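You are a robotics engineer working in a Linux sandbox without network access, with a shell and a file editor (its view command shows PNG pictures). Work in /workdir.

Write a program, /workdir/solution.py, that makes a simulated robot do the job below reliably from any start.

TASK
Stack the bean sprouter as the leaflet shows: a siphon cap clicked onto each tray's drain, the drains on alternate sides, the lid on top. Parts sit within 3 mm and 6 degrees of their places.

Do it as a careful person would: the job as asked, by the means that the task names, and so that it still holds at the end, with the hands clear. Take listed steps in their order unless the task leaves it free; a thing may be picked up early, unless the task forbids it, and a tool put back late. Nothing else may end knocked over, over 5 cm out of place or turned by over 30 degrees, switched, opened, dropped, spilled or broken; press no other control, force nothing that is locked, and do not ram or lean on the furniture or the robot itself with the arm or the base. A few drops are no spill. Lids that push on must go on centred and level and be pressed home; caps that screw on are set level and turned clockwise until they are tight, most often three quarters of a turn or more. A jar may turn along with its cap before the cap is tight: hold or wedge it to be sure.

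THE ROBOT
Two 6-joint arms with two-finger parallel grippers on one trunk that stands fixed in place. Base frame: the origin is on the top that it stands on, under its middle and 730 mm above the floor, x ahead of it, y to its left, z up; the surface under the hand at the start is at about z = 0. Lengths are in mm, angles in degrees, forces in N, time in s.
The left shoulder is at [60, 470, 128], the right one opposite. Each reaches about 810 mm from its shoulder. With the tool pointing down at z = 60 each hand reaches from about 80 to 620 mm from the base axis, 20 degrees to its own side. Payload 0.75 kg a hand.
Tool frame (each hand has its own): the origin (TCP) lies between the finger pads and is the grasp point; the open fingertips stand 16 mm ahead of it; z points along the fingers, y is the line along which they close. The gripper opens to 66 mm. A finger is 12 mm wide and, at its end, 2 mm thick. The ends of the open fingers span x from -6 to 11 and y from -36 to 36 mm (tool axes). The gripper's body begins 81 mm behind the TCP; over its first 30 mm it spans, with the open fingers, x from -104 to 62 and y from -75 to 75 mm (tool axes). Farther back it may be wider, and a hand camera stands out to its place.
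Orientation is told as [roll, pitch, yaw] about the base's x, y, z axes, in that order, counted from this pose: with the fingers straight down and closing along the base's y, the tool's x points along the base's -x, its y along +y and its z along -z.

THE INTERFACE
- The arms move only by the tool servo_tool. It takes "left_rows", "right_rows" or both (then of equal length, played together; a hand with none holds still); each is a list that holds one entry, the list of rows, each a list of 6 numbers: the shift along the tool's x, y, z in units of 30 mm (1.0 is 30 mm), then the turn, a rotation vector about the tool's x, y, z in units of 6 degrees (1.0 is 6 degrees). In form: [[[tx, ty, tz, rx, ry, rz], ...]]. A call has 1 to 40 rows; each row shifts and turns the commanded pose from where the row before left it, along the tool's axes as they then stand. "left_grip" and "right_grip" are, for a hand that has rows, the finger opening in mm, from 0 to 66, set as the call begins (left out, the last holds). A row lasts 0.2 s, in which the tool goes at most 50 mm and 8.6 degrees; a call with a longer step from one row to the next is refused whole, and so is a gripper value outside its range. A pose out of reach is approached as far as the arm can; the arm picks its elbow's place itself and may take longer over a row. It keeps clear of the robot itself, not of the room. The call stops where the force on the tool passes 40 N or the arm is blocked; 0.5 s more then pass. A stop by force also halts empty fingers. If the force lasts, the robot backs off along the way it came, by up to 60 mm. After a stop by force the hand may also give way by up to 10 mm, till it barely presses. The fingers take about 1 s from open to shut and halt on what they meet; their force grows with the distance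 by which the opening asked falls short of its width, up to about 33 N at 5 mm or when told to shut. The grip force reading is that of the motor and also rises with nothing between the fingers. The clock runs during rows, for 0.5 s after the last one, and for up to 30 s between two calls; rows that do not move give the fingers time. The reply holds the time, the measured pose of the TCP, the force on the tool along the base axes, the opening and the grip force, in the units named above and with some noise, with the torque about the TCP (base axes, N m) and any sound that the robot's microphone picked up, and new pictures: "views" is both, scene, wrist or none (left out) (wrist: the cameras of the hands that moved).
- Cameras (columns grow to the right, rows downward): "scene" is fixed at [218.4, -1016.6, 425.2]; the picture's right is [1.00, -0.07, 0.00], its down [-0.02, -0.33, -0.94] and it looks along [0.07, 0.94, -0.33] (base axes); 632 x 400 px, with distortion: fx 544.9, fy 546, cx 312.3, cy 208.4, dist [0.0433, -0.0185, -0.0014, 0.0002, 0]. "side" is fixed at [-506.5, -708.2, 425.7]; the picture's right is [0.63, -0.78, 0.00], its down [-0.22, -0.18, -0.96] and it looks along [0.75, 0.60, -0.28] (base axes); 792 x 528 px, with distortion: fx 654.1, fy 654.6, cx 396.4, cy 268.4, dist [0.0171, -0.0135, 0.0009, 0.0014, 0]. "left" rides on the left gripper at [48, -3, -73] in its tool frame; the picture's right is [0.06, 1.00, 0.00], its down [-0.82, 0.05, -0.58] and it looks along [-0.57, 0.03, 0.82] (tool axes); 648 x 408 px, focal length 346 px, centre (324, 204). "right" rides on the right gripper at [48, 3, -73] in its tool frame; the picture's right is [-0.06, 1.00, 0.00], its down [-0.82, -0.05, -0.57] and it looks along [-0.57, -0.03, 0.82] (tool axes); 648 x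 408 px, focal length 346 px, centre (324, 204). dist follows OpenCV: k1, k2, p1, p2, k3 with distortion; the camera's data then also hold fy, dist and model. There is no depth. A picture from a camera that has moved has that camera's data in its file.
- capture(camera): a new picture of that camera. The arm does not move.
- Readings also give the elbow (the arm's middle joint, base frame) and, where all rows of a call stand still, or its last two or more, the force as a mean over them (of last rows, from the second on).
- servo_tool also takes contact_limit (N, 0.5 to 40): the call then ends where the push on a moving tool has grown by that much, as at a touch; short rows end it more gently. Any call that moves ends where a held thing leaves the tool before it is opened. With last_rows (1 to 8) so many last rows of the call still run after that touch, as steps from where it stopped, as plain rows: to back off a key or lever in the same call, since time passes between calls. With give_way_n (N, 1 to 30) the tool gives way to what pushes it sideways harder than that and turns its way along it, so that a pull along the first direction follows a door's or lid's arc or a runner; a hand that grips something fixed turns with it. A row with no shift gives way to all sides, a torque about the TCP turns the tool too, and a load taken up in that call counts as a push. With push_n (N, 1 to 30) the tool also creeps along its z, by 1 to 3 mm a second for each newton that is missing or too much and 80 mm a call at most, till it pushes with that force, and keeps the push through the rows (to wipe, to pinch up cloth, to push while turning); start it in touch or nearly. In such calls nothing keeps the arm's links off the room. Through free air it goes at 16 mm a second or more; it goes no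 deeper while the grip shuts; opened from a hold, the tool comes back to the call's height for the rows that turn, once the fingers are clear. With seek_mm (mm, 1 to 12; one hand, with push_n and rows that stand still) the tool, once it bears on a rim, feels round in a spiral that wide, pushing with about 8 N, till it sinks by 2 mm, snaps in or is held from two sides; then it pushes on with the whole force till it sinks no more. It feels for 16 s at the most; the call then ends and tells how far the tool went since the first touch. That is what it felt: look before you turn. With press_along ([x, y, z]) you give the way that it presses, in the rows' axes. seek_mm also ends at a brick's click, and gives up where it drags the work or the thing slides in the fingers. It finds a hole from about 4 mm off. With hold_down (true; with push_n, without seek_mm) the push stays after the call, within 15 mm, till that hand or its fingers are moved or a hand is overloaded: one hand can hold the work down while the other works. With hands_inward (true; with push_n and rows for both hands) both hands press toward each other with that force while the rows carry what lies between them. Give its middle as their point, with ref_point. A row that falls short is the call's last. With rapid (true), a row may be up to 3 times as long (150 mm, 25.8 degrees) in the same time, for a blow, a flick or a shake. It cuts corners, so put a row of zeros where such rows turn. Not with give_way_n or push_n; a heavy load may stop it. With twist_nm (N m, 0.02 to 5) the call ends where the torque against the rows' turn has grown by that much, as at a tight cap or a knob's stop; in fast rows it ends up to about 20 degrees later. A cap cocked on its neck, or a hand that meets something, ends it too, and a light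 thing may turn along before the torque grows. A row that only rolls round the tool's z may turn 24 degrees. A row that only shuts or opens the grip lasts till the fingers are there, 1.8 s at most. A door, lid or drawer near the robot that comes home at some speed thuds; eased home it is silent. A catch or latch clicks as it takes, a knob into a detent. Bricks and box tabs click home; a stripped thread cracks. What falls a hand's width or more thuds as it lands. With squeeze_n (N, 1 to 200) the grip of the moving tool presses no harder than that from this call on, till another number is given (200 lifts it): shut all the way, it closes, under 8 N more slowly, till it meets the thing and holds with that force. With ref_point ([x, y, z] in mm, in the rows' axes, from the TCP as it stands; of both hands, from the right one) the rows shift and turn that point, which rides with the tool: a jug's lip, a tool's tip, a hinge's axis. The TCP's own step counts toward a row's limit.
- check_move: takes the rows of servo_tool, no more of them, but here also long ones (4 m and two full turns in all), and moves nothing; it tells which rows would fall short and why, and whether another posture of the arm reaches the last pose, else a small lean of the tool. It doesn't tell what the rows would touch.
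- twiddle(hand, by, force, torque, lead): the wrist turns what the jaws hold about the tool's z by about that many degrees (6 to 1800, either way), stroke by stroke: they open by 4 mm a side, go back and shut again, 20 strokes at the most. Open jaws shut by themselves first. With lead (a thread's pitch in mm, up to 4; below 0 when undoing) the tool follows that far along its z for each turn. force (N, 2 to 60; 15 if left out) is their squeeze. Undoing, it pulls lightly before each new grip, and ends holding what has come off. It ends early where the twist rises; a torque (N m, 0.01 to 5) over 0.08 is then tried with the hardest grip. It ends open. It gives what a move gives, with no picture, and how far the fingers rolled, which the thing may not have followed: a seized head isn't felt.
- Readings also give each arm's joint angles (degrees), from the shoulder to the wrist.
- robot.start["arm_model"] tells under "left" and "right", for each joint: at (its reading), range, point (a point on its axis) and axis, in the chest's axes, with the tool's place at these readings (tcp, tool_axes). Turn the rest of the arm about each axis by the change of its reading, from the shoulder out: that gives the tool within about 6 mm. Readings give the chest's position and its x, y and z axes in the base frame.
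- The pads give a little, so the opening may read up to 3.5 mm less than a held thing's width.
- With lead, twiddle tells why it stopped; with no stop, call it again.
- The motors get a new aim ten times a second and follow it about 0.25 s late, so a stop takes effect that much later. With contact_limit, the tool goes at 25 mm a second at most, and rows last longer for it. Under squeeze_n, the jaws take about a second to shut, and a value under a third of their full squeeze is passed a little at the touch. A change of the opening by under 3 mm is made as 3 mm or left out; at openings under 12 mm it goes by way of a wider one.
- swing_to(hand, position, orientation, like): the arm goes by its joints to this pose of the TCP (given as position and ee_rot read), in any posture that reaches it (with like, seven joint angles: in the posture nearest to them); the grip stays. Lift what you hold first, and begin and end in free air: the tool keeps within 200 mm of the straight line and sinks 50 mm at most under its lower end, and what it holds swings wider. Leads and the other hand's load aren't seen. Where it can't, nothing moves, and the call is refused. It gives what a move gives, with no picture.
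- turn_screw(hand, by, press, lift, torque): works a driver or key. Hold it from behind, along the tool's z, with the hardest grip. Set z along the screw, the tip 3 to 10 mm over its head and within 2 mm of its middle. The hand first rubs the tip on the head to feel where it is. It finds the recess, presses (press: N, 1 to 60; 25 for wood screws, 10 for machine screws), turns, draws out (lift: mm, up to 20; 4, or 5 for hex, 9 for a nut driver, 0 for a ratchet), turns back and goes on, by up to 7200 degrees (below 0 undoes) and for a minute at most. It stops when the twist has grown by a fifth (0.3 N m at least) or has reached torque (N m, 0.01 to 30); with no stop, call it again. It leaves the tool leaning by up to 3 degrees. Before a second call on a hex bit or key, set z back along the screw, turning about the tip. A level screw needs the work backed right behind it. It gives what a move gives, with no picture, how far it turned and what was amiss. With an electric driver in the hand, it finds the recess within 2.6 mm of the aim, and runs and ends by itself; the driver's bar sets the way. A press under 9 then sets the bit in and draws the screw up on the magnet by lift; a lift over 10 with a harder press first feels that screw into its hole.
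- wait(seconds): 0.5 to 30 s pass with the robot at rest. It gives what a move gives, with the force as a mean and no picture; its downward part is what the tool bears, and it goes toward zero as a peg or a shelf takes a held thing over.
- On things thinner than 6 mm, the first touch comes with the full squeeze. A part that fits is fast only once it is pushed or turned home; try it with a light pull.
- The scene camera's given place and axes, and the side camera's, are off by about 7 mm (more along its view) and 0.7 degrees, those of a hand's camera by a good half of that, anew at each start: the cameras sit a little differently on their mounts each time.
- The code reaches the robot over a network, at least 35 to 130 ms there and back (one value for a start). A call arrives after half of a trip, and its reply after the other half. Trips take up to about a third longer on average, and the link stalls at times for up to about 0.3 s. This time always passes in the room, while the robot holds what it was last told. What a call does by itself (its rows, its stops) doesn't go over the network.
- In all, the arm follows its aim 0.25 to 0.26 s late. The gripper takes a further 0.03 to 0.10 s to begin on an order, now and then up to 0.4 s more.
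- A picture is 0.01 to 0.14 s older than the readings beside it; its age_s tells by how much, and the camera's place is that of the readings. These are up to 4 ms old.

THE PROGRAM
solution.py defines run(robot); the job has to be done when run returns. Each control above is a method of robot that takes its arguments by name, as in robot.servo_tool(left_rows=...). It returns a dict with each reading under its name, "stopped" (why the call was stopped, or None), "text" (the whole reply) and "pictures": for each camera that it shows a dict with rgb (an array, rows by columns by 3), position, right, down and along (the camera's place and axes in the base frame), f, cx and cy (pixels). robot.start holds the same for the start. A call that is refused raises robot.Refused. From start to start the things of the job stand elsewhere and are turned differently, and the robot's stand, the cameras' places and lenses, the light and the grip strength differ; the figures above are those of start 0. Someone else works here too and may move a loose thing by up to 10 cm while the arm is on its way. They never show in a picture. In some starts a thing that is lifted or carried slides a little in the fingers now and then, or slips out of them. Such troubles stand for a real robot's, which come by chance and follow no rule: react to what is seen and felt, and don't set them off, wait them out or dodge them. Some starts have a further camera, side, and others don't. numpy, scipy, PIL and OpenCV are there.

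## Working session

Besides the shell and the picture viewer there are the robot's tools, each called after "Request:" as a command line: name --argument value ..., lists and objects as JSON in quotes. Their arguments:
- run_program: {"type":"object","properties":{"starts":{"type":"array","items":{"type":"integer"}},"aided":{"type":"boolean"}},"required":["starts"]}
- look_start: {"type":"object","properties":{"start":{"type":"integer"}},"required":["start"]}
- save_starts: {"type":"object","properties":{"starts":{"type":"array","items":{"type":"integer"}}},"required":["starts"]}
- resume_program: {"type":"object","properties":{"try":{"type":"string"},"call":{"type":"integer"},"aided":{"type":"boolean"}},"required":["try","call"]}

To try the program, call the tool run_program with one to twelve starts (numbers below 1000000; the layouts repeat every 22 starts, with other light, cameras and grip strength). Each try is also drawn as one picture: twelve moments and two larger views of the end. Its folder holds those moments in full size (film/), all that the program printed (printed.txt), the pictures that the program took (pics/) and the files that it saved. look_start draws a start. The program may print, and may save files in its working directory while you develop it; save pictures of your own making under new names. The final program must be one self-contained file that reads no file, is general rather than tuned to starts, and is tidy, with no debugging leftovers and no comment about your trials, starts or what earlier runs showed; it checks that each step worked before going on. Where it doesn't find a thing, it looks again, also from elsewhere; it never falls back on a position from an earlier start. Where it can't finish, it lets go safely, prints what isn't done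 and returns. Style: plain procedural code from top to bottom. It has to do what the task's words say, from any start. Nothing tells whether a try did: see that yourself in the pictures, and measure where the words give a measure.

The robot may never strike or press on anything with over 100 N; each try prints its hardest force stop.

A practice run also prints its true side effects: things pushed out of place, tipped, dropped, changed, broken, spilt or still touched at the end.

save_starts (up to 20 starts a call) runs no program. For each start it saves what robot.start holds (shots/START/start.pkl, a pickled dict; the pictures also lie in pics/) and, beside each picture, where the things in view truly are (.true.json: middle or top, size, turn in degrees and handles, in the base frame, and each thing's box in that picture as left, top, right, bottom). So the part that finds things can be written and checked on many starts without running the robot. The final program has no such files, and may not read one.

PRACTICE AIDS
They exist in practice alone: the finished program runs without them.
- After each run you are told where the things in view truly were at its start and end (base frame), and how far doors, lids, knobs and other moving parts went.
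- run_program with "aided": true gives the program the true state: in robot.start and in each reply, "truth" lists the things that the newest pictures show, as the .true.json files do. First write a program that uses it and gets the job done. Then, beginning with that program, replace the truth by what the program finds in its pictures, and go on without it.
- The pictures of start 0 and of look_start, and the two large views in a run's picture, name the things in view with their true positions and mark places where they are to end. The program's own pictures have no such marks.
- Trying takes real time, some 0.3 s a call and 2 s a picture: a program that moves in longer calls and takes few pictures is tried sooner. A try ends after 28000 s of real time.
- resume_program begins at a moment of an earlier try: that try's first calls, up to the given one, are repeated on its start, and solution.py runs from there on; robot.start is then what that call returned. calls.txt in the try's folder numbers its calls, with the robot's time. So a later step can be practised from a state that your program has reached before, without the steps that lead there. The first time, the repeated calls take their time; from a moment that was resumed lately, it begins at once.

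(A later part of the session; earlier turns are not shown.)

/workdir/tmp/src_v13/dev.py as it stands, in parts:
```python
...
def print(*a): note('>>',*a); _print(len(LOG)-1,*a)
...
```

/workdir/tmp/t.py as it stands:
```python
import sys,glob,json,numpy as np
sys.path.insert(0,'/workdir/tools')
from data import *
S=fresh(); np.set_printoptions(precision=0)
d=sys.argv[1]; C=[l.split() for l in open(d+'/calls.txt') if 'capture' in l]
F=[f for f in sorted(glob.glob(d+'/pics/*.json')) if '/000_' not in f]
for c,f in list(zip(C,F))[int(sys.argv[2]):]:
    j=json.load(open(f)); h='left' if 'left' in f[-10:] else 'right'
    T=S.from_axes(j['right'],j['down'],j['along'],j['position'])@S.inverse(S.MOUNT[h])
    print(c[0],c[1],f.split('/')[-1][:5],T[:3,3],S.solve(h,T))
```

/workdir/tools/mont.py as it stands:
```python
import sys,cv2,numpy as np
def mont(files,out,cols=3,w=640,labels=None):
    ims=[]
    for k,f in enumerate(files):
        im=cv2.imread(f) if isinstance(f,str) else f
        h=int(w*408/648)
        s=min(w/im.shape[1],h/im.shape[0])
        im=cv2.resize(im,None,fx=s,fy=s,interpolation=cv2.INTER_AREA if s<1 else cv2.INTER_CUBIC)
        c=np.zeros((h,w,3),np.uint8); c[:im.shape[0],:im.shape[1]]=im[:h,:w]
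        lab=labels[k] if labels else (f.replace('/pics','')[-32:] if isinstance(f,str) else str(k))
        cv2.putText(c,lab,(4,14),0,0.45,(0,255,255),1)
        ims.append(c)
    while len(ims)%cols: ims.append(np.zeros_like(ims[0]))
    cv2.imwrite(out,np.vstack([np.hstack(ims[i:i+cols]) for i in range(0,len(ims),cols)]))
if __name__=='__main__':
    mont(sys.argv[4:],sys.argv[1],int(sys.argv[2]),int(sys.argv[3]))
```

View /workdir/tmp/a.png

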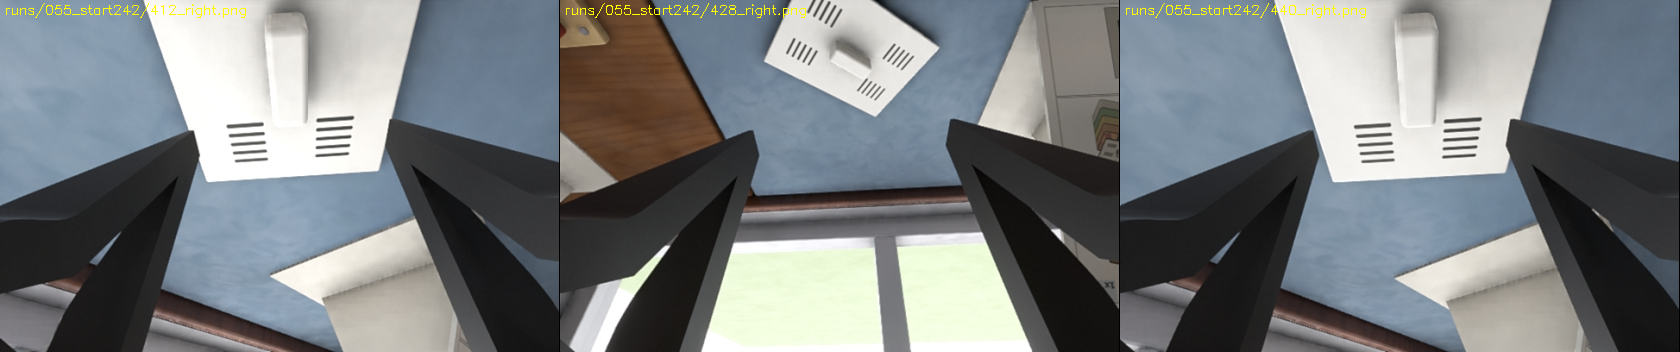

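Request:
run_program --starts '[250,251,252,253,254,255,256,257,258,259]'

```text
start 250: the program ran to its end; ended at 1071 s after 449 calls; force stops 0; side effects: none; picture: runs/056_start250/film.png
truly, at the start (base frame, mm): sprouter drip dish middle [294.0, -15.0, 23.0], turned -91.0 degrees; green sprouting tray middle [110.0, 161.0, 23.0], turned -128.0 degrees; yellow sprouting tray middle [293.0, 415.0, 23.0], turned 166.0 degrees; orange sprouting tray middle [270.0, -168.0, 23.0], turned 1.0 degrees; vented sprouter lid middle [274.0, -460.0, 15.0], turned -127.0 degrees; siphon cap middle [172.0, -44.0, 9.0], turned -96.0 degrees; siphon cap middle [413.0, -317.0, 9.0], turned -7.0 degrees; siphon cap middle [142.0, -243.0, 9.0], turned 9.0 degrees; leaflet middle [543.0, 54.0, 133.0], turned -104.0 degrees; peg rack middle [219.0, -282.0, 9.0], turned -106.0 degrees
truly, at the end (base frame, mm): sprouter drip dish middle [297.0, -18.0, 23.0], turned -92.0 degrees; green sprouting tray middle [297.0, -17.0, 62.0], turned -92.0 degrees; yellow sprouting tray middle [297.0, -16.0, 102.0], turned 88.0 degrees; orange sprouting tray middle [297.0, -15.0, 142.0], turned -92.0 degrees; vented sprouter lid middle [297.0, -16.0, 174.0], turned -92.0 degrees; siphon cap middle [298.0, 29.0, 100.0], turned 136.0 degrees; siphon cap middle [296.0, -62.0, 60.0], turned 62.0 degrees; siphon cap middle [295.0, -60.0, 140.0], turned 167.0 degrees; peg rack middle [221.0, -282.0, 9.0], turned -106.0 degrees; red plug middle [245.0, -670.0, 8.0], turned -90.0 degrees; red plug middle [245.0, -750.0, 8.0], turned -90.0 degrees; red lead middle [124.0, -710.0, 3.0]
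Trying again: the right arm was stopped: the fingers have met something.
The sprouter is stacked.

start 251: the program ran to its end; ended at 928 s after 446 calls; force stops 0; side effects: none; picture: runs/056_start251/film.png
truly, at the start (base frame, mm): sprouter drip dish middle [267.0, -24.0, 23.0], turned 7.0 degrees; green sprouting tray middle [327.0, 175.0, 23.0], turned 108.0 degrees; yellow sprouting tray middle [253.0, 388.0, 23.0], turned -28.0 degrees; orange sprouting tray middle [259.0, -180.0, 23.0], turned -1.0 degrees; vented sprouter lid middle [297.0, -446.0, 15.0], turned 119.0 degrees; siphon cap middle [179.0, -373.0, 9.0], turned -170.0 degrees; siphon cap middle [384.0, -218.0, 9.0], turned -85.0 degrees; siphon cap middle [400.0, -281.0, 9.0], turned 115.0 degrees; leaflet middle [547.0, -21.0, 133.0], turned -97.0 degrees; peg rack middle [278.0, -278.0, 9.0], turned -90.0 degrees
truly, at the end (base frame, mm): sprouter drip dish middle [267.0, -26.0, 23.0], turned 9.0 degrees; green sprouting tray middle [266.0, -27.0, 62.0], turned -171.0 degrees; yellow sprouting tray middle [265.0, -28.0, 102.0], turned 9.0 degrees; orange sprouting tray middle [266.0, -27.0, 142.0], turned -171.0 degrees; vented sprouter lid middle [267.0, -27.0, 174.0], turned -171.0 degrees; siphon cap middle [222.0, -34.0, 140.0], turned 50.0 degrees; siphon cap middle [310.0, -21.0, 100.0], turned -72.0 degrees; siphon cap middle [221.0, -34.0, 60.0], turned -36.0 degrees; peg rack middle [278.0, -278.0, 9.0], turned -90.0 degrees; red plug middle [245.0, -670.0, 8.0], turned -90.0 degrees; red plug middle [245.0, -750.0, 8.0], turned -90.0 degrees; red lead middle [124.0, -710.0, 3.0]
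Trying again: green is not where it was.
The sprouter is stacked.

start 252: the program ran to its end; ended at 996 s after 458 calls; force stops 0; side effects: none; picture: runs/056_start252/film.png
truly, at the start (base frame, mm): sprouter drip dish middle [206.0, 13.0, 23.0], turned -119.0 degrees; green sprouting tray middle [212.0, 215.0, 23.0], turned -66.0 degrees; yellow sprouting tray middle [380.0, 437.0, 23.0], turned 82.0 degrees; orange sprouting tray middle [244.0, -170.0, 23.0], turned 90.0 degrees; vented sprouter lid middle [393.0, -419.0, 15.0], turned -101.0 degrees; siphon cap middle [345.0, -234.0, 9.0], turned 27.0 degrees; siphon cap middle [353.0, -125.0, 9.0], turned 134.0 degrees; siphon cap middle [165.0, -346.0, 9.0], turned 99.0 degrees; leaflet middle [502.0, -27.0, 133.0], turned -92.0 degrees; peg rack middle [278.0, -278.0, 9.0], turned -90.0 degrees
truly, at the end (base frame, mm): sprouter drip dish middle [205.0, 14.0, 23.0], turned -120.0 degrees; green sprouting tray middle [206.0, 14.0, 62.0], turned -120.0 degrees; yellow sprouting tray middle [206.0, 14.0, 102.0], turned 59.0 degrees; orange sprouting tray middle [207.0, 15.0, 142.0], turned -121.0 degrees; vented sprouter lid middle [207.0, 15.0, 174.0], turned -121.0 degrees; siphon cap middle [183.0, -25.0, 60.0], turned -48.0 degrees; siphon cap middle [229.0, 52.0, 100.0], turned -43.0 degrees; peg rack middle [278.0, -278.0, 9.0], turned -90.0 degrees; red plug middle [245.0, -670.0, 8.0], turned -90.0 degrees
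The sprouter is stacked.

start 253: the program ran to its end; ended at 991 s after 456 calls; force stops 0; side effects: none; picture: runs/056_start253/film.png
truly, at the start (base frame, mm): sprouter drip dish middle [194.0, 38.0, 23.0], turned 70.0 degrees; green sprouting tray middle [280.0, 318.0, 23.0], turned -108.0 degrees; yellow sprouting tray middle [464.0, 321.0, 23.0], turned 115.0 degrees; orange sprouting tray middle [314.0, -144.0, 23.0], turned 1.0 degrees; vented sprouter lid middle [362.0, -424.0, 15.0], turned -61.0 degrees; siphon cap middle [162.0, -163.0, 9.0], turned -114.0 degrees; siphon cap middle [334.0, -44.0, 9.0], turned -72.0 degrees; siphon cap middle [275.0, -269.0, 9.0], turned 37.0 degrees; leaflet middle [541.0, -55.0, 133.0], turned -100.0 degrees; peg rack middle [177.0, -288.0, 9.0], turned -56.0 degrees
truly, at the end (base frame, mm): sprouter drip dish middle [195.0, 39.0, 23.0], turned 71.0 degrees; green sprouting tray middle [196.0, 39.0, 62.0], turned -109.0 degrees; yellow sprouting tray middle [196.0, 39.0, 102.0], turned 71.0 degrees; orange sprouting tray middle [196.0, 38.0, 142.0], turned -109.0 degrees; vented sprouter lid middle [196.0, 39.0, 174.0], turned 71.0 degrees; siphon cap middle [211.0, 81.0, 100.0], turned 11.0 degrees; siphon cap middle [181.0, -4.0, 60.0], turned -11.0 degrees; red plug middle [245.0, -670.0, 8.0], turned -90.0 degrees; peg rack middle [177.0, -288.0, 9.0], turned -56.0 degrees; red plug middle [245.0, -750.0, 8.0], turned -90.0 degrees; red lead middle [124.0, -710.0, 3.0]
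Trying again: yellow is not where it was.
The sprouter is stacked.

start 254: the program ran to its end; ended at 991 s after 530 calls; force stops 0; side effects: none; picture: runs/056_start254/film.png
truly, at the start (base frame, mm): sprouter drip dish middle [187.0, -32.0, 23.0], turned -79.0 degrees; green sprouting tray middle [279.0, 133.0, 23.0], turned 7.0 degrees; yellow sprouting tray middle [273.0, 352.0, 23.0], turned 46.0 degrees; orange sprouting tray middle [288.0, -219.0, 23.0], turned -12.0 degrees; vented sprouter lid middle [269.0, -488.0, 15.0], turned -70.0 degrees; siphon cap middle [173.0, -152.0, 9.0], turned -62.0 degrees; siphon cap middle [176.0, -264.0, 9.0], turned 69.0 degrees; siphon cap middle [136.0, -208.0, 9.0], turned -109.0 degrees; leaflet middle [526.0, 38.0, 133.0], turned -82.0 degrees; peg rack middle [278.0, -328.0, 9.0], turned -90.0 degrees
truly, at the end (base frame, mm): sprouter drip dish middle [186.0, -32.0, 23.0], turned -79.0 degrees; green sprouting tray middle [186.0, -31.0, 62.0], turned -80.0 degrees; yellow sprouting tray middle [187.0, -31.0, 102.0], turned 100.0 degrees; orange sprouting tray middle [186.0, -31.0, 142.0], turned -80.0 degrees; vented sprouter lid middle [187.0, -31.0, 174.0], turned -80.0 degrees; siphon cap middle [195.0, -75.0, 140.0], turned -80.0 degrees; siphon cap middle [179.0, 13.0, 100.0], turned 25.0 degrees; siphon cap middle [195.0, -75.0, 60.0], turned 87.0 degrees; peg rack middle [278.0, -328.0, 9.0], turned -90.0 degrees; red plug middle [245.0, -720.0, 8.0], turned -90.0 degrees; red lead middle [124.0, -760.0, 3.0]; red plug middle [245.0, -800.0, 8.0], turned -90.0 degrees
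The sprouter is stacked.

start 255: the program ran to its end; ended at 1119 s after 516 calls; force stops 0; side effects: none; picture: runs/056_start255/film.png
truly, at the start (base frame, mm): sprouter drip dish middle [283.0, -2.0, 23.0], turned -1.0 degrees; green sprouting tray middle [160.0, 188.0, 23.0], turned -102.0 degrees; yellow sprouting tray middle [317.0, 458.0, 23.0], turned 89.0 degrees; orange sprouting tray middle [274.0, -152.0, 23.0], turned -1.0 degrees; vented sprouter lid middle [427.0, -297.0, 15.0], turned -88.0 degrees; siphon cap middle [168.0, -134.0, 9.0], turned 99.0 degrees; siphon cap middle [167.0, -357.0, 9.0], turned -158.0 degrees; siphon cap middle [387.0, -6.0, 9.0], turned -172.0 degrees; leaflet middle [525.0, 107.0, 133.0], turned -87.0 degrees; peg rack middle [278.0, -278.0, 9.0], turned -90.0 degrees
truly, at the end (base frame, mm): sprouter drip dish middle [281.0, -3.0, 23.0], turned 0.0 degrees; green sprouting tray middle [281.0, -3.0, 62.0], turned 180.0 degrees; yellow sprouting tray middle [281.0, -3.0, 102.0], turned 0.0 degrees; orange sprouting tray middle [281.0, -4.0, 142.0], turned 179.0 degrees; vented sprouter lid middle [282.0, -3.0, 174.0], turned 0.0 degrees; siphon cap middle [326.0, -3.0, 100.0], turned 116.0 degrees; siphon cap middle [236.0, -3.0, 140.0], turned -99.0 degrees; siphon cap middle [236.0, -3.0, 60.0], turned -14.0 degrees; peg rack middle [278.0, -278.0, 9.0], turned -90.0 degrees; red plug middle [245.0, -670.0, 8.0], turned -90.0 degrees; red plug middle [245.0, -750.0, 8.0], turned -90.0 degrees; red lead middle [124.0, -710.0, 3.0]
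Trying again: the left arm was stopped: stopped in row 7 (left hand): the held thing left the tool; the commanded pose is now the measured one.
The sprouter is stacked.

start 256: the program ran to its end; ended at 1062 s after 473 calls; force stops 0; side effects: none; picture: runs/056_start256/film.png
truly, at the start (base frame, mm): sprouter drip dish middle [135.0, 14.0, 23.0], turned -99.0 degrees; green sprouting tray middle [275.0, 195.0, 23.0], turned 13.0 degrees; yellow sprouting tray middle [327.0, 379.0, 23.0], turned -161.0 degrees; orange sprouting tray middle [302.0, -149.0, 23.0], turned -5.0 degrees; vented sprouter lid middle [390.0, -444.0, 15.0], turned -115.0 degrees; siphon cap middle [387.0, -317.0, 9.0], turned 146.0 degrees; siphon cap middle [137.0, -264.0, 9.0], turned -5.0 degrees; siphon cap middle [416.0, -264.0, 9.0], turned -49.0 degrees; leaflet middle [500.0, -20.0, 133.0], turned -90.0 degrees; peg rack middle [278.0, -278.0, 9.0], turned -90.0 degrees
truly, at the end (base frame, mm): sprouter drip dish middle [136.0, 13.0, 23.0], turned -100.0 degrees; green sprouting tray middle [136.0, 13.0, 62.0], turned -100.0 degrees; yellow sprouting tray middle [136.0, 13.0, 102.0], turned 79.0 degrees; orange sprouting tray middle [135.0, 12.0, 142.0], turned -101.0 degrees; vented sprouter lid middle [136.0, 13.0, 174.0], turned -101.0 degrees; siphon cap middle [144.0, 57.0, 100.0], turned 50.0 degrees; siphon cap middle [128.0, -31.0, 60.0], turned -97.0 degrees; siphon cap middle [127.0, -32.0, 140.0], turned 57.0 degrees; red plug middle [245.0, -670.0, 8.0], turned -90.0 degrees; peg rack middle [278.0, -278.0, 9.0], turned -90.0 degrees; red plug middle [245.0, -750.0, 8.0], turned -90.0 degrees; red lead middle [124.0, -710.0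, 3.0]
Trying again: the left arm was stopped: stopped in row 4 (left hand): the held thing left the tool; the commanded pose is now the measured one.
Trying again: lid has moved.
The sprouter is stacked.

start 257: the program ran to its end; ended at 1063 s after 488 calls; force stops 0; side effects: none; picture: runs/056_start257/film.png
truly, at the start (base frame, mm): sprouter drip dish middle [258.0, 10.0, 23.0], turned -90.0 degrees; green sprouting tray middle [250.0, 192.0, 23.0], turned -24.0 degrees; yellow sprouting tray middle [317.0, 441.0, 23.0], turned 126.0 degrees; orange sprouting tray middle [266.0, -169.0, 23.0], turned 173.0 degrees; vented sprouter lid middle [370.0, -419.0, 15.0], turned 123.0 degrees; siphon cap middle [170.0, -306.0, 19.0], turned -118.0 degrees; siphon cap middle [151.0, 14.0, 9.0], turned -48.0 degrees; siphon cap middle [378.0, -155.0, 9.0], turned 49.0 degrees; leaflet middle [537.0, -13.0, 133.0], turned -98.0 degrees; peg rack middle [156.0, -292.0, 9.0], turned -100.0 degrees
truly, at the end (base frame, mm): sprouter drip dish middle [257.0, 9.0, 23.0], turned -89.0 degrees; green sprouting tray middle [257.0, 8.0, 62.0], turned -89.0 degrees; yellow sprouting tray middle [258.0, 8.0, 102.0], turned 91.0 degrees; orange sprouting tray middle [257.0, 9.0, 142.0], turned -89.0 degrees; vented sprouter lid middle [258.0, 9.0, 174.0], turned 91.0 degrees; siphon cap middle [258.0, -36.0, 140.0], turned 28.0 degrees; siphon cap middle [258.0, -37.0, 60.0], turned -13.0 degrees; siphon cap middle [258.0, 53.0, 100.0], turned -100.0 degrees; red plug middle [245.0, -670.0, 8.0], turned -90.0 degrees; peg rack middle [156.0, -292.0, 9.0], turned -100.0 degrees; red lead middle [124.0, -710.0, 3.0]; red plug middle [245.0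, -750.0, 8.0], turned -90.0 degrees
Trying again: the right arm was stopped: stopped in row 12 (right hand): the held thing left the tool; the commanded pose is now the measured one.
The sprouter is stacked.

start 258: the program ran to its end; ended at 949 s after 443 calls; force stops 0; side effects: none; picture: runs/056_start258/film.png
truly, at the start (base frame, mm): sprouter drip dish middle [213.0, 13.0, 23.0], turned -175.0 degrees; green sprouting tray middle [240.0, 199.0, 23.0], turned 35.0 degrees; yellow sprouting tray middle [259.0, 445.0, 23.0], turned 162.0 degrees; orange sprouting tray middle [291.0, -153.0, 23.0], turned 17.0 degrees; vented sprouter lid middle [267.0, -408.0, 15.0], turned 107.0 degrees; siphon cap middle [174.0, -279.0, 9.0], turned 32.0 degrees; siphon cap middle [338.0, 50.0, 9.0], turned -114.0 degrees; siphon cap middle [387.0, -239.0, 9.0], turned 90.0 degrees; leaflet middle [546.0, 42.0, 133.0], turned -74.0 degrees; peg rack middle [307.0, -269.0, 9.0], turned -89.0 degrees
truly, at the end (base frame, mm): sprouter drip dish middle [211.0, 8.0, 23.0], turned -174.0 degrees; green sprouting tray middle [211.0, 7.0, 62.0], turned 6.0 degrees; yellow sprouting tray middle [212.0, 8.0, 102.0], turned -174.0 degrees; orange sprouting tray middle [211.0, 8.0, 142.0], turned 6.0 degrees; vented sprouter lid middle [212.0, 7.0, 174.0], turned -174.0 degrees; siphon cap middle [256.0, 12.0, 60.0], turned 116.0 degrees; siphon cap middle [167.0, 3.0, 100.0], turned -110.0 degrees; siphon cap middle [256.0, 13.0, 140.0], turned -28.0 degrees; red plug middle [245.0, -670.0, 8.0], turned -90.0 degrees; peg rack middle [304.0, -269.0, 9.0], turned -89.0 degrees; red plug middle [245.0, -750.0, 8.0], turned -90.0 degrees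; red lead middle [124.0, -710.0, 3.0]
The sprouter is stacked.

start 259: the program ran to its end; ended at 1195 s after 555 calls; force stops 0; side effects: none; picture: runs/056_start259/film.png
truly, at the start (base frame, mm): sprouter drip dish middle [265.0, 11.0, 23.0], turned -110.0 degrees; green sprouting tray middle [69.0, 167.0, 23.0], turned -156.0 degrees; yellow sprouting tray middle [308.0, 383.0, 23.0], turned -54.0 degrees; orange sprouting tray middle [291.0, -157.0, 23.0], turned 2.0 degrees; vented sprouter lid middle [380.0, -428.0, 15.0], turned -59.0 degrees; siphon cap middle [244.0, -247.0, 9.0], turned 90.0 degrees; siphon cap middle [162.0, -271.0, 9.0], turned 97.0 degrees; siphon cap middle [412.0, -223.0, 9.0], turned -170.0 degrees; leaflet middle [539.0, 36.0, 133.0], turned -87.0 degrees; peg rack middle [274.0, -294.0, 9.0], turned -86.0 degrees
truly, at the end (base frame, mm): sprouter drip dish middle [266.0, 10.0, 23.0], turned -108.0 degrees; green sprouting tray middle [267.0, 10.0, 62.0], turned -108.0 degrees; yellow sprouting tray middle [268.0, 11.0, 102.0], turned 72.0 degrees; orange sprouting tray middle [268.0, 10.0, 142.0], turned -108.0 degrees; vented sprouter lid middle [268.0, 11.0, 174.0], turned 72.0 degrees; siphon cap middle [254.0, -33.0, 140.0], turned -89.0 degrees; siphon cap middle [282.0, 54.0, 100.0], turned 21.0 degrees; siphon cap middle [253.0, -32.0, 60.0], turned 18.0 degrees; peg rack middle [274.0, -294.0, 9.0], turned -86.0 degrees; red plug middle [245.0, -670.0, 8.0], turned -90.0 degrees; red lead middle [124.0, -710.0, 3.0]
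Trying again: the left arm was stopped: stopped in row 9 (left hand): the held thing left the tool; the commanded pose is now the measured one.
The sprouter is stacked.
```

```bash
cd /workdir && export OMP_NUM_THREADS=1; for s in 252 253; do echo == $s; python3 tmp/t.py runs/056_start$s 21 | cut -c1-70 | tail -18; done; for s in 250 255 256 257 259; do echo == $s; python3 tmp/t.py runs/056_start$s 21 | awk '{printf "%s:%s(%s) ", $1,$3,int($2)} END{print ""}'; done
```

```text
== 252
325 780.9 370_r [ 345. -186.   51.] [ 58.  40.  76. -27. 102. -29.]
334 801.5 380_r [ 348. -198.   61.] [ 45.  14. 104.  -3.  61.  45.]
344 813.4 390_r [ 347. -201.   50.] [ 45.  15. 106.  -4.  60.  46.]
346 819.1 392_r [190. -24. 226.] [76. 19. 64. -5. 94. 15.]
357 835.2 404_r [189. -25. 217.] [75. 21. 63. -3. 96. 16.]
370 859.8 417_r [ 299. -426.  225.] [ 15. -29. 118.  -5.  80.  15.]
373 873.8 421_r [ 397. -413.   78.] [ 11.   4. 115.  -3.  61. -68.]
380 882.6 428_l [ 31. 109. 288.] [-106.   -4.   86.   22.   92.  -77.]
382 890.2 430_l [ 31. 109. 287.] [-106.   -4.   86.   22.   92.  -77.]
386 893.7 434_l [ 30. 108. 287.] [-106.   -4.   86.   22.   92.  -77.]
389 896.1 437_l [ 30. 108. 287.] [-106.   -4.   86.   22.   92.  -77.]
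392 899.7 440_l [ 30. 108. 287.] [-106.   -4.   86.   22.   92.  -77.]
393 900.0 441_l [ 30. 108. 287.] [-106.   -4.   86.   22.   92.  -77.]
394 900.2 442_l [ 30. 108. 287.] [-106.   -4.   86.   22.   92.  -77.]
419 926.2 468_l [ 30. 108. 285.] [-107.   -4.   87.   22.   91.  -77.]
425 932.8 474_l [ 30. 108. 285.] [-107.   -4.   87.   22.   91.  -77.]
452 961.0 501_l [ 30. 108. 285.] [-107.   -4.   86.   22.   91.  -77.]
455 966.1 505_l [ 30. 108. 285.] [-107.   -4.   86.   22.   91.  -77.]
== 253
339 791.2 384_r [ 290. -252.   61.] [ 45.  -1. 125.  -3.  52.  45.]
347 800.4 392_r [ 291. -256.   49.] [ 44.   1. 126.  -3.  50.  43.]
349 805.7 395_r [171.   9. 225.] [78. 26. 55. -4. 96.  8.]
361 822.4 407_r [173.  10. 216.] [78. 26. 56. -4. 95.  3.]
373 845.4 419_r [ 325. -431.  240.] [ 10. -16. 105.  -3.  93.  10.]
377 862.1 424_r [ 366. -419.   81.] [ 17.  -6. 128. -15.  52.  84.]
385 871.5 432_l [ 44. 126. 329.] [-99.  -4.  76.  11. 102. -68.]
387 880.1 434_l [ 43. 126. 330.] [-99.  -4.  76.  11. 102. -68.]
391 883.2 438_l [ 43. 126. 330.] [-99.  -4.  76.  11. 102. -68.]
395 886.3 442_l [ 44. 126. 331.] [-99.  -4.  76.  11. 102. -68.]
397 888.1 444_l [ 43. 126. 331.] [-99.  -4.  76.  11. 102. -68.]
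400 902.7 448_l [ 43. 127. 332.] [-99.  -5.  76.  11. 102. -68.]
401 902.9 449_l [ 43. 127. 332.] [-99.  -5.  76.  11. 102. -68.]
402 903.0 450_l [ 43. 127. 332.] [-99.  -5.  76.  11. 102. -68.]
426 926.0 474_l [ 43. 128. 333.] [-99.  -5.  76.  11. 102. -68.]
430 930.2 478_l [ 43. 128. 333.] [-99.  -5.  76.  11. 102. -68.]
450 949.6 498_l [ 43. 128. 333.] [-99.  -5.  76.  11. 102. -68.]
453 953.8 502_l [ 44. 128. 334.] [-99.  -5.  76.  11. 102. -68.]
== 250
49:065_l(137) 53:071_l(163) 61:080_r(173) 64:084_r(184) 68:088_r(187) 73:093_r(191) 75:096_r(193) 78:100_r(209) 82:105_r(234) 85:109_r(238) 91:117_r(310) 94:120_r(317) 103:130_r(335) 111:139_r(355) 117:146_r(363) 119:148_r(370) 136:166_r(391) 150:182_l(420) 153:185_l(430) 161:193_r(440) 163:196_r(445) 167:200_r(449) 170:203_r(451) 172:205_r(452) 175:208_r(468) 178:212_r(473) 183:218_r(499) 186:221_r(509) 195:230_r(523) 203:239_r(539) 215:252_r(576) 224:262_r(611) 234:273_r(622) 236:275_r(630) 249:289_l(661) 261:301_r(688) 264:305_r(701) 274:315_l(713) 276:317_l(720) 280:321_l(723) 285:326_l(727) 287:328_l(729) 290:332_l(744) 293:335_l(749) 298:340_r(772) 301:344_r(778) 309:352_r(798) 313:356_r(812) 324:368_r(834) 332:376_r(850) 341:386_r(870) 349:394_r(891) 359:404_r(903) 362:408_r(921) 371:417_r(934) 383:429_r(951) 393:440_r(974) 396:443_r(986) 404:451_l(996) 406:453_l(1003) 410:457_l(1006) 414:461_l(1009) 416:463_l(1011) 419:467_l(1028) 420:468_l(1028) 421:469_l(1028) 443:491_l(1050) 446:494_l(1055) 
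== 255
48:063_r(132) 51:066_r(138) 62:080_r(162) 71:092_l(195) 74:096_l(207) 82:104_r(217) 84:107_r(222) 88:111_r(226) 99:123_r(237) 101:125_r(238) 105:130_r(257) 108:134_r(262) 114:142_r(295) 117:145_r(299) 128:157_r(324) 137:167_r(342) 146:176_r(353) 148:179_r(358) 158:189_r(372) 169:201_r(389) 180:213_l(414) 183:217_l(426) 197:232_l(476) 199:234_l(484) 201:236_l(488) 204:240_l(501) 207:243_l(511) 217:254_r(523) 219:256_r(530) 223:260_r(533) 231:268_r(541) 234:271_r(544) 237:274_r(549) 242:280_r(573) 245:284_r(582) 257:296_r(611) 266:306_r(630) 276:317_r(653) 284:325_r(673) 292:333_r(683) 294:336_r(689) 308:350_r(708) 319:362_r(736) 322:365_r(749) 330:373_l(759) 333:377_l(773) 336:380_l(775) 341:385_l(780) 344:388_l(783) 348:392_l(803) 351:395_l(808) 358:403_r(839) 362:407_r(853) 371:417_r(868) 380:426_r(888) 390:437_r(908) 399:446_r(927) 406:453_r(936) 409:456_r(947) 420:468_r(964) 432:480_r(991) 435:483_r(1001) 443:492_l(1011) 445:494_l(1018) 449:498_l(1022) 451:500_l(1023) 453:502_l(1025) 456:505_l(1041) 457:506_l(1041) 458:507_l(1042) 481:531_l(1066) 486:536_l(1072) 510:560_l(1097) 513:563_l(1102) 
== 256
48:064_l(132) 51:068_l(145) 59:077_r(155) 66:087_l(177) 68:089_l(186) 71:093_l(199) 75:099_l(223) 78:102_l(235) 86:111_r(244) 88:114_r(251) 92:118_r(255) 100:126_r(262) 102:128_r(264) 105:132_r(277) 108:135_r(281) 113:142_r(303) 117:147_r(320) 128:159_r(341) 138:170_r(365) 146:178_r(375) 148:180_r(380) 159:192_r(396) 171:205_l(421) 174:209_l(432) 183:218_r(443) 185:220_r(450) 189:225_r(454) 194:230_r(458) 196:232_r(460) 199:235_r(474) 202:239_r(478) 207:244_r(501) 210:248_r(505) 221:259_r(525) 230:269_r(542) 239:278_r(552) 241:281_r(559) 253:293_r(588) 255:296_r(595) 258:299_r(609) 261:302_r(625) 264:306_r(631) 271:313_r(640) 273:315_r(646) 285:328_r(668) 298:342_r(698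) 301:345_r(713) 308:352_l(722) 310:354_l(730) 314:358_l(733) 319:364_l(738) 321:366_l(739) 324:369_l(755) 327:372_l(759) 333:379_r(803) 337:383_r(818) 347:394_r(846) 356:403_r(868) 364:412_r(878) 367:415_r(889) 380:428_r(905) 391:440_r(921) 407:456_r(949) 410:459_r(960) 420:470_l(972) 423:473_l(985) 427:477_l(988) 432:482_l(993) 435:485_l(996) 438:488_l(1011) 439:489_l(1012) 440:490_l(1012) 467:518_l(1039) 470:521_l(1044) 
== 257
48:063_l(131) 51:067_l(144) 59:076_r(153) 61:079_r(158) 65:083_r(161) 71:089_r(166) 73:092_r(168) 76:096_r(183) 79:099_r(187) 84:106_r(215) 87:109_r(225) 99:123_r(256) 109:135_r(282) 119:146_r(305) 129:158_r(340) 137:166_r(350) 139:169_r(356) 141:171_r(362) 143:173_r(369) 151:182_r(381) 162:194_l(405) 165:197_l(416) 175:208_r(427) 177:210_r(433) 181:214_r(436) 184:217_r(438) 186:219_r(440) 189:223_r(454) 192:226_r(458) 197:232_r(479) 200:235_r(486) 211:247_r(507) 221:257_r(531) 231:268_r(553) 240:278_r(569) 248:286_r(578) 250:288_r(585) 258:297_r(598) 269:308_r(613) 283:323_l(644) 296:337_r(671) 299:340_r(683) 307:348_l(692) 309:351_l(699) 313:355_l(703) 318:360_l(707) 320:362_l(708) 323:365_l(724) 326:368_l(728) 331:374_r(756) 335:378_r(772) 345:389_r(793) 354:398_r(811) 364:409_r(832) 372:417_r(848) 380:425_r(857) 382:428_r(862) 393:439_r(878) 406:452_r(902) 409:456_r(914) 419:466_l(925) 426:473_r(948) 428:475_r(955) 431:479_r(969) 434:482_r(984) 437:485_r(993) 447:495_l(1005) 449:497_l(1012) 453:502_l(1015) 456:505_l(1018) 459:508_l(1021) 460:509_l(1021) 461:510_l(1022) 482:531_l(1042) 485:534_l(1046) 
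== 259
49:065_l(141) 53:071_l(161) 63:082_r(173) 65:085_r(183) 69:089_r(186) 76:097_r(193) 79:100_r(196) 82:104_r(212) 85:108_r(217) 90:114_r(239) 94:119_r(253) 104:130_r(281) 113:141_r(305) 124:153_r(328) 132:162_r(344) 141:171_r(355) 143:173_r(361) 155:186_r(378) 169:202_l(406) 172:205_l(422) 180:214_r(431) 187:222_l(485) 189:224_l(494) 192:228_l(508) 195:231_l(522) 198:235_l(532) 208:245_r(544) 211:248_r(556) 215:253_r(559) 218:256_r(561) 220:258_r(563) 223:261_r(577) 226:264_r(583) 231:270_r(604) 235:274_r(618) 245:285_r(642) 253:294_r(661) 261:302_r(671) 263:304_r(677) 274:316_r(692) 287:329_l(723) 297:340_r(749) 300:343_r(763) 310:354_l(774) 312:356_l(783) 316:360_l(787) 319:363_l(789) 321:365_l(791) 325:370_l(810) 328:373_l(814) 333:378_r(836) 336:381_r(846) 347:393_r(870) 356:402_r(888) 365:412_r(907) 374:421_r(925) 383:430_r(936) 385:432_r(942) 401:449_r(962) 412:460_r(977) 421:469_r(990) 432:481_r(1006) 445:494_r(1030) 448:497_r(1040) 456:506_l(1050) 458:508_l(1059) 462:512_l(1063) 469:519_l(1070) 472:522_l(1073) 473:523_l(1074) 474:524_l(1074) 496:546_l(1097) 498:548_l(1099) 523:574_l(1126) 528:579_l(1131) 549:600_l(1153) 552:603_l(1158) 
```

```bash
cd /workdir && export OMP_NUM_THREADS=1; R=runs/056_start; python3 tools/mont.py tmp/a.png 3 600 ${R}252/pics/404_right.png ${R}252/pics/428_left.png ${R}252/pics/505_left.png ${R}253/pics/407_right.png ${R}253/pics/432_left.png ${R}253/pics/502_left.png; python3 tools/mont.py tmp/b.png 4 480 ${R}255/pics/217_left.png ${R}255/pics/232_left.png ${R}256/pics/068_left.png ${R}256/pics/087_left.png ${R}257/pics/456_right.png ${R}257/pics/473_right.png ${R}259/pics/205_left.png ${R}259/pics/222_left.png ${R}250/pics/109_right.png ${R}250/pics/117_right.png ${R}250/pics/344_right.png ${R}250/pics/352_right.png
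```

```text
(no output)
```

View /workdir/tmp/a.png

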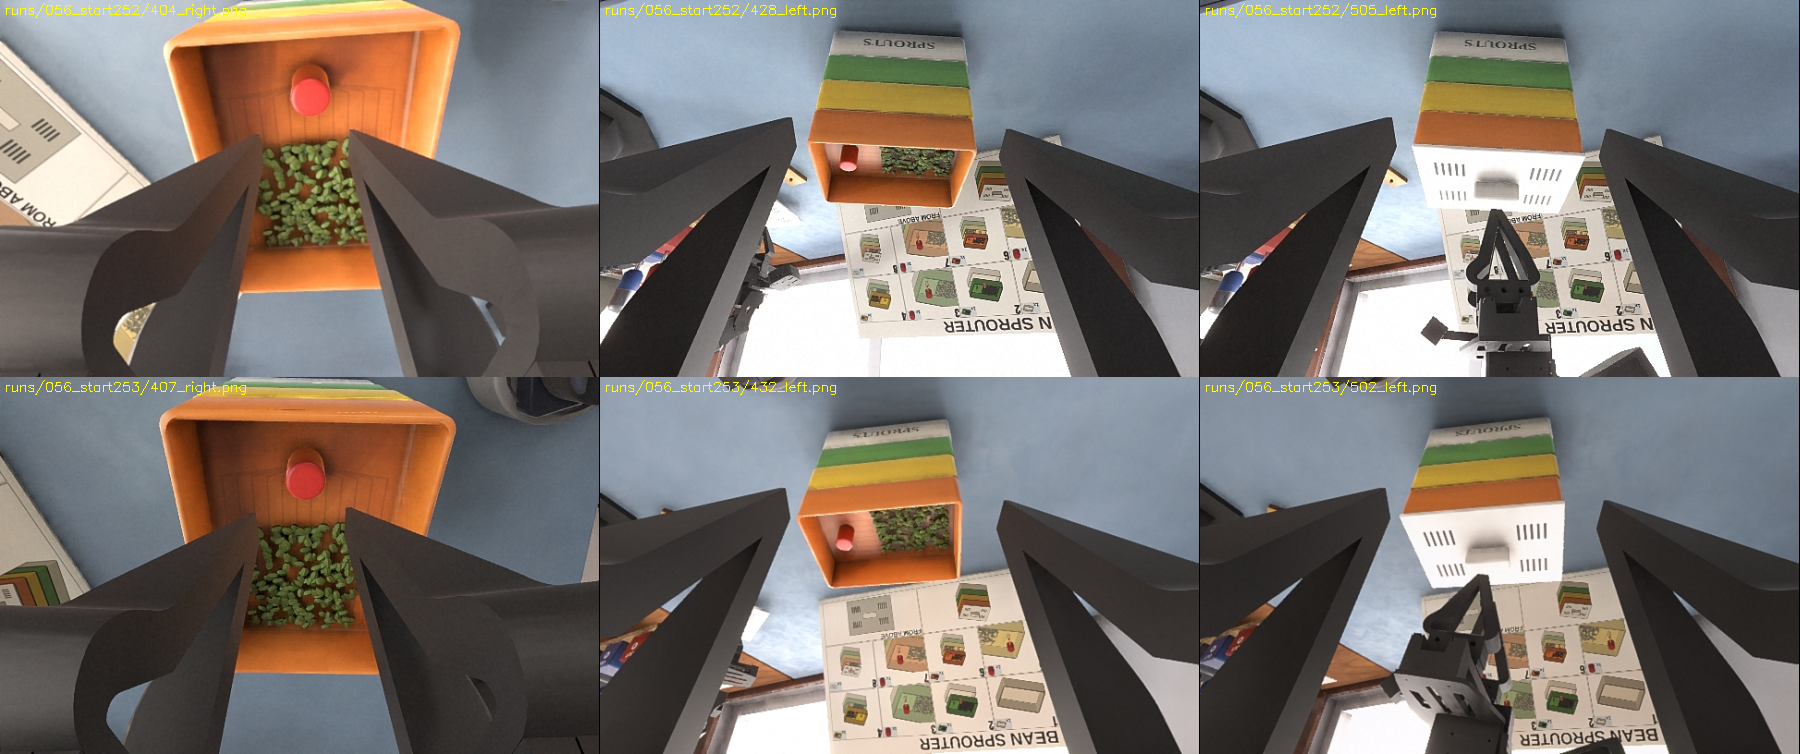

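View /workdir/tmp/b.png

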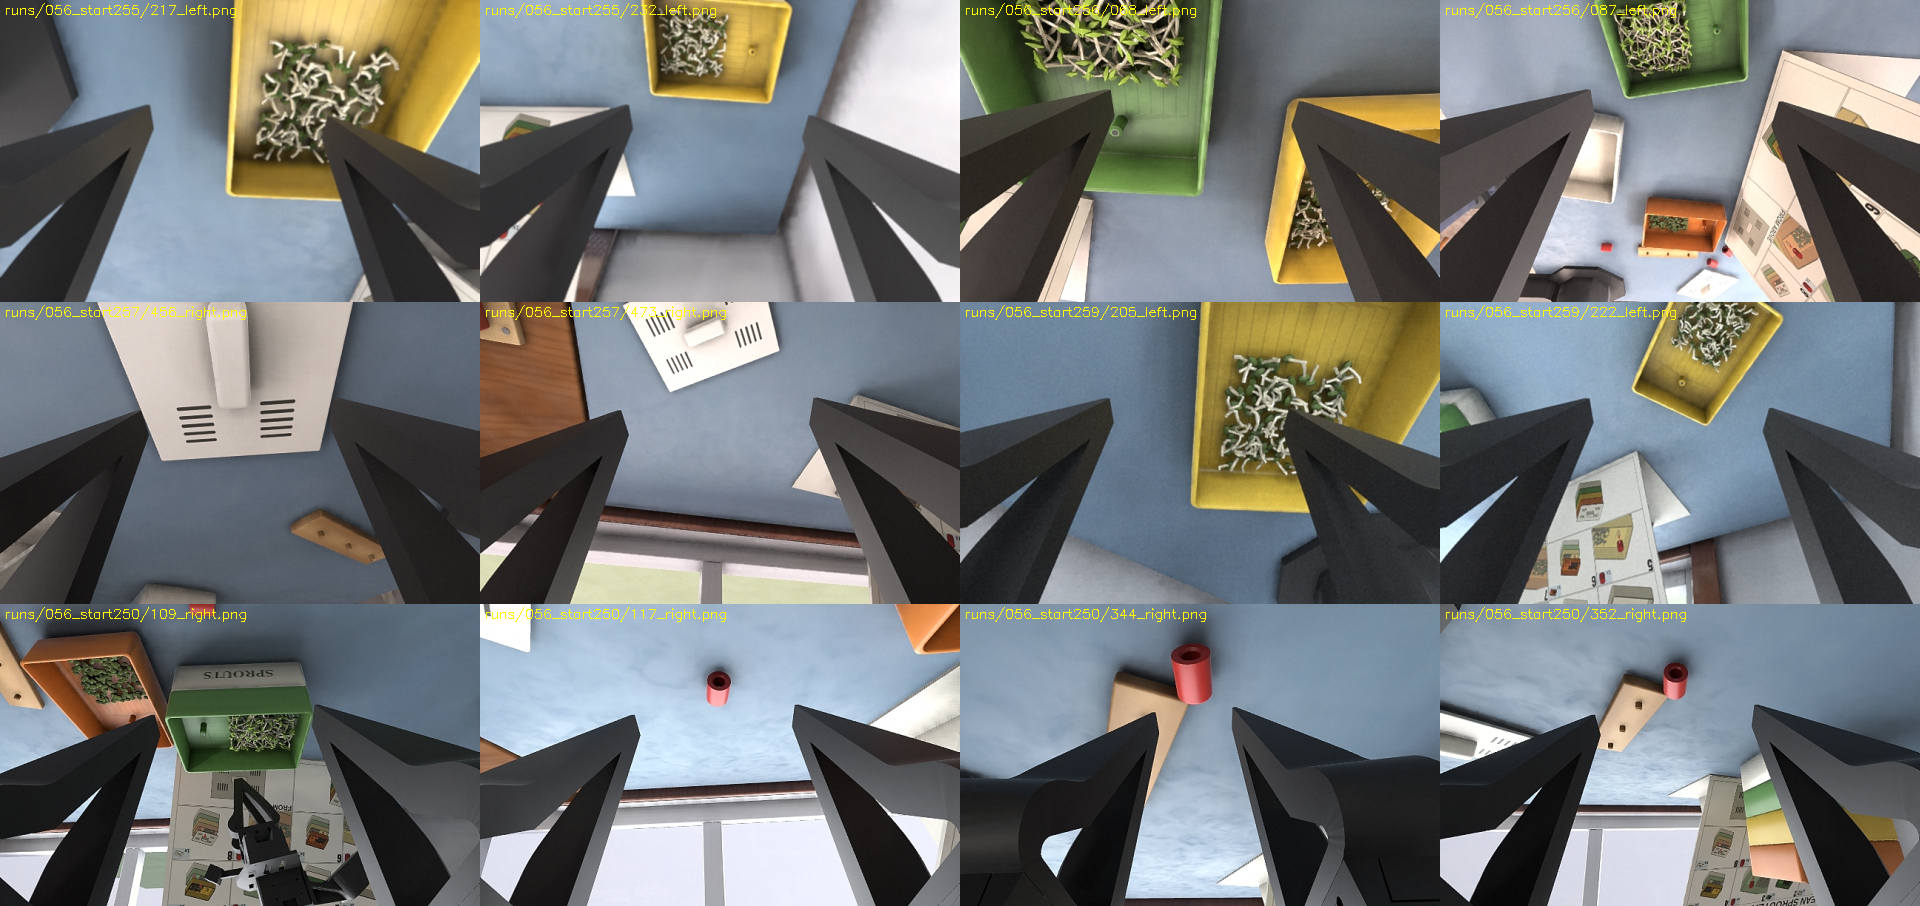

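```bash
cd /workdir && cmp solution.py tmp/final_055.py && cmp solution.py runs/056_start259/solution.py && echo "same file as in the last 22 tries"; grep -n "^import\|^from" solution.py; grep -n -i "open(\|pickle\|truth\|imread\|imwrite\|np.load\|np.save\|debug\|trial\|start [0-9]" solution.py; grep -c "print(" solution.py; grep -n "#" solution.py | grep -v -- "-----"; python3 -m py_compile solution.py && echo compiles
```

```text
same file as in the last 22 tries
9:import cv2
10:import numpy as np
11:from scipy.spatial.transform import Rotation
4
compiles
```

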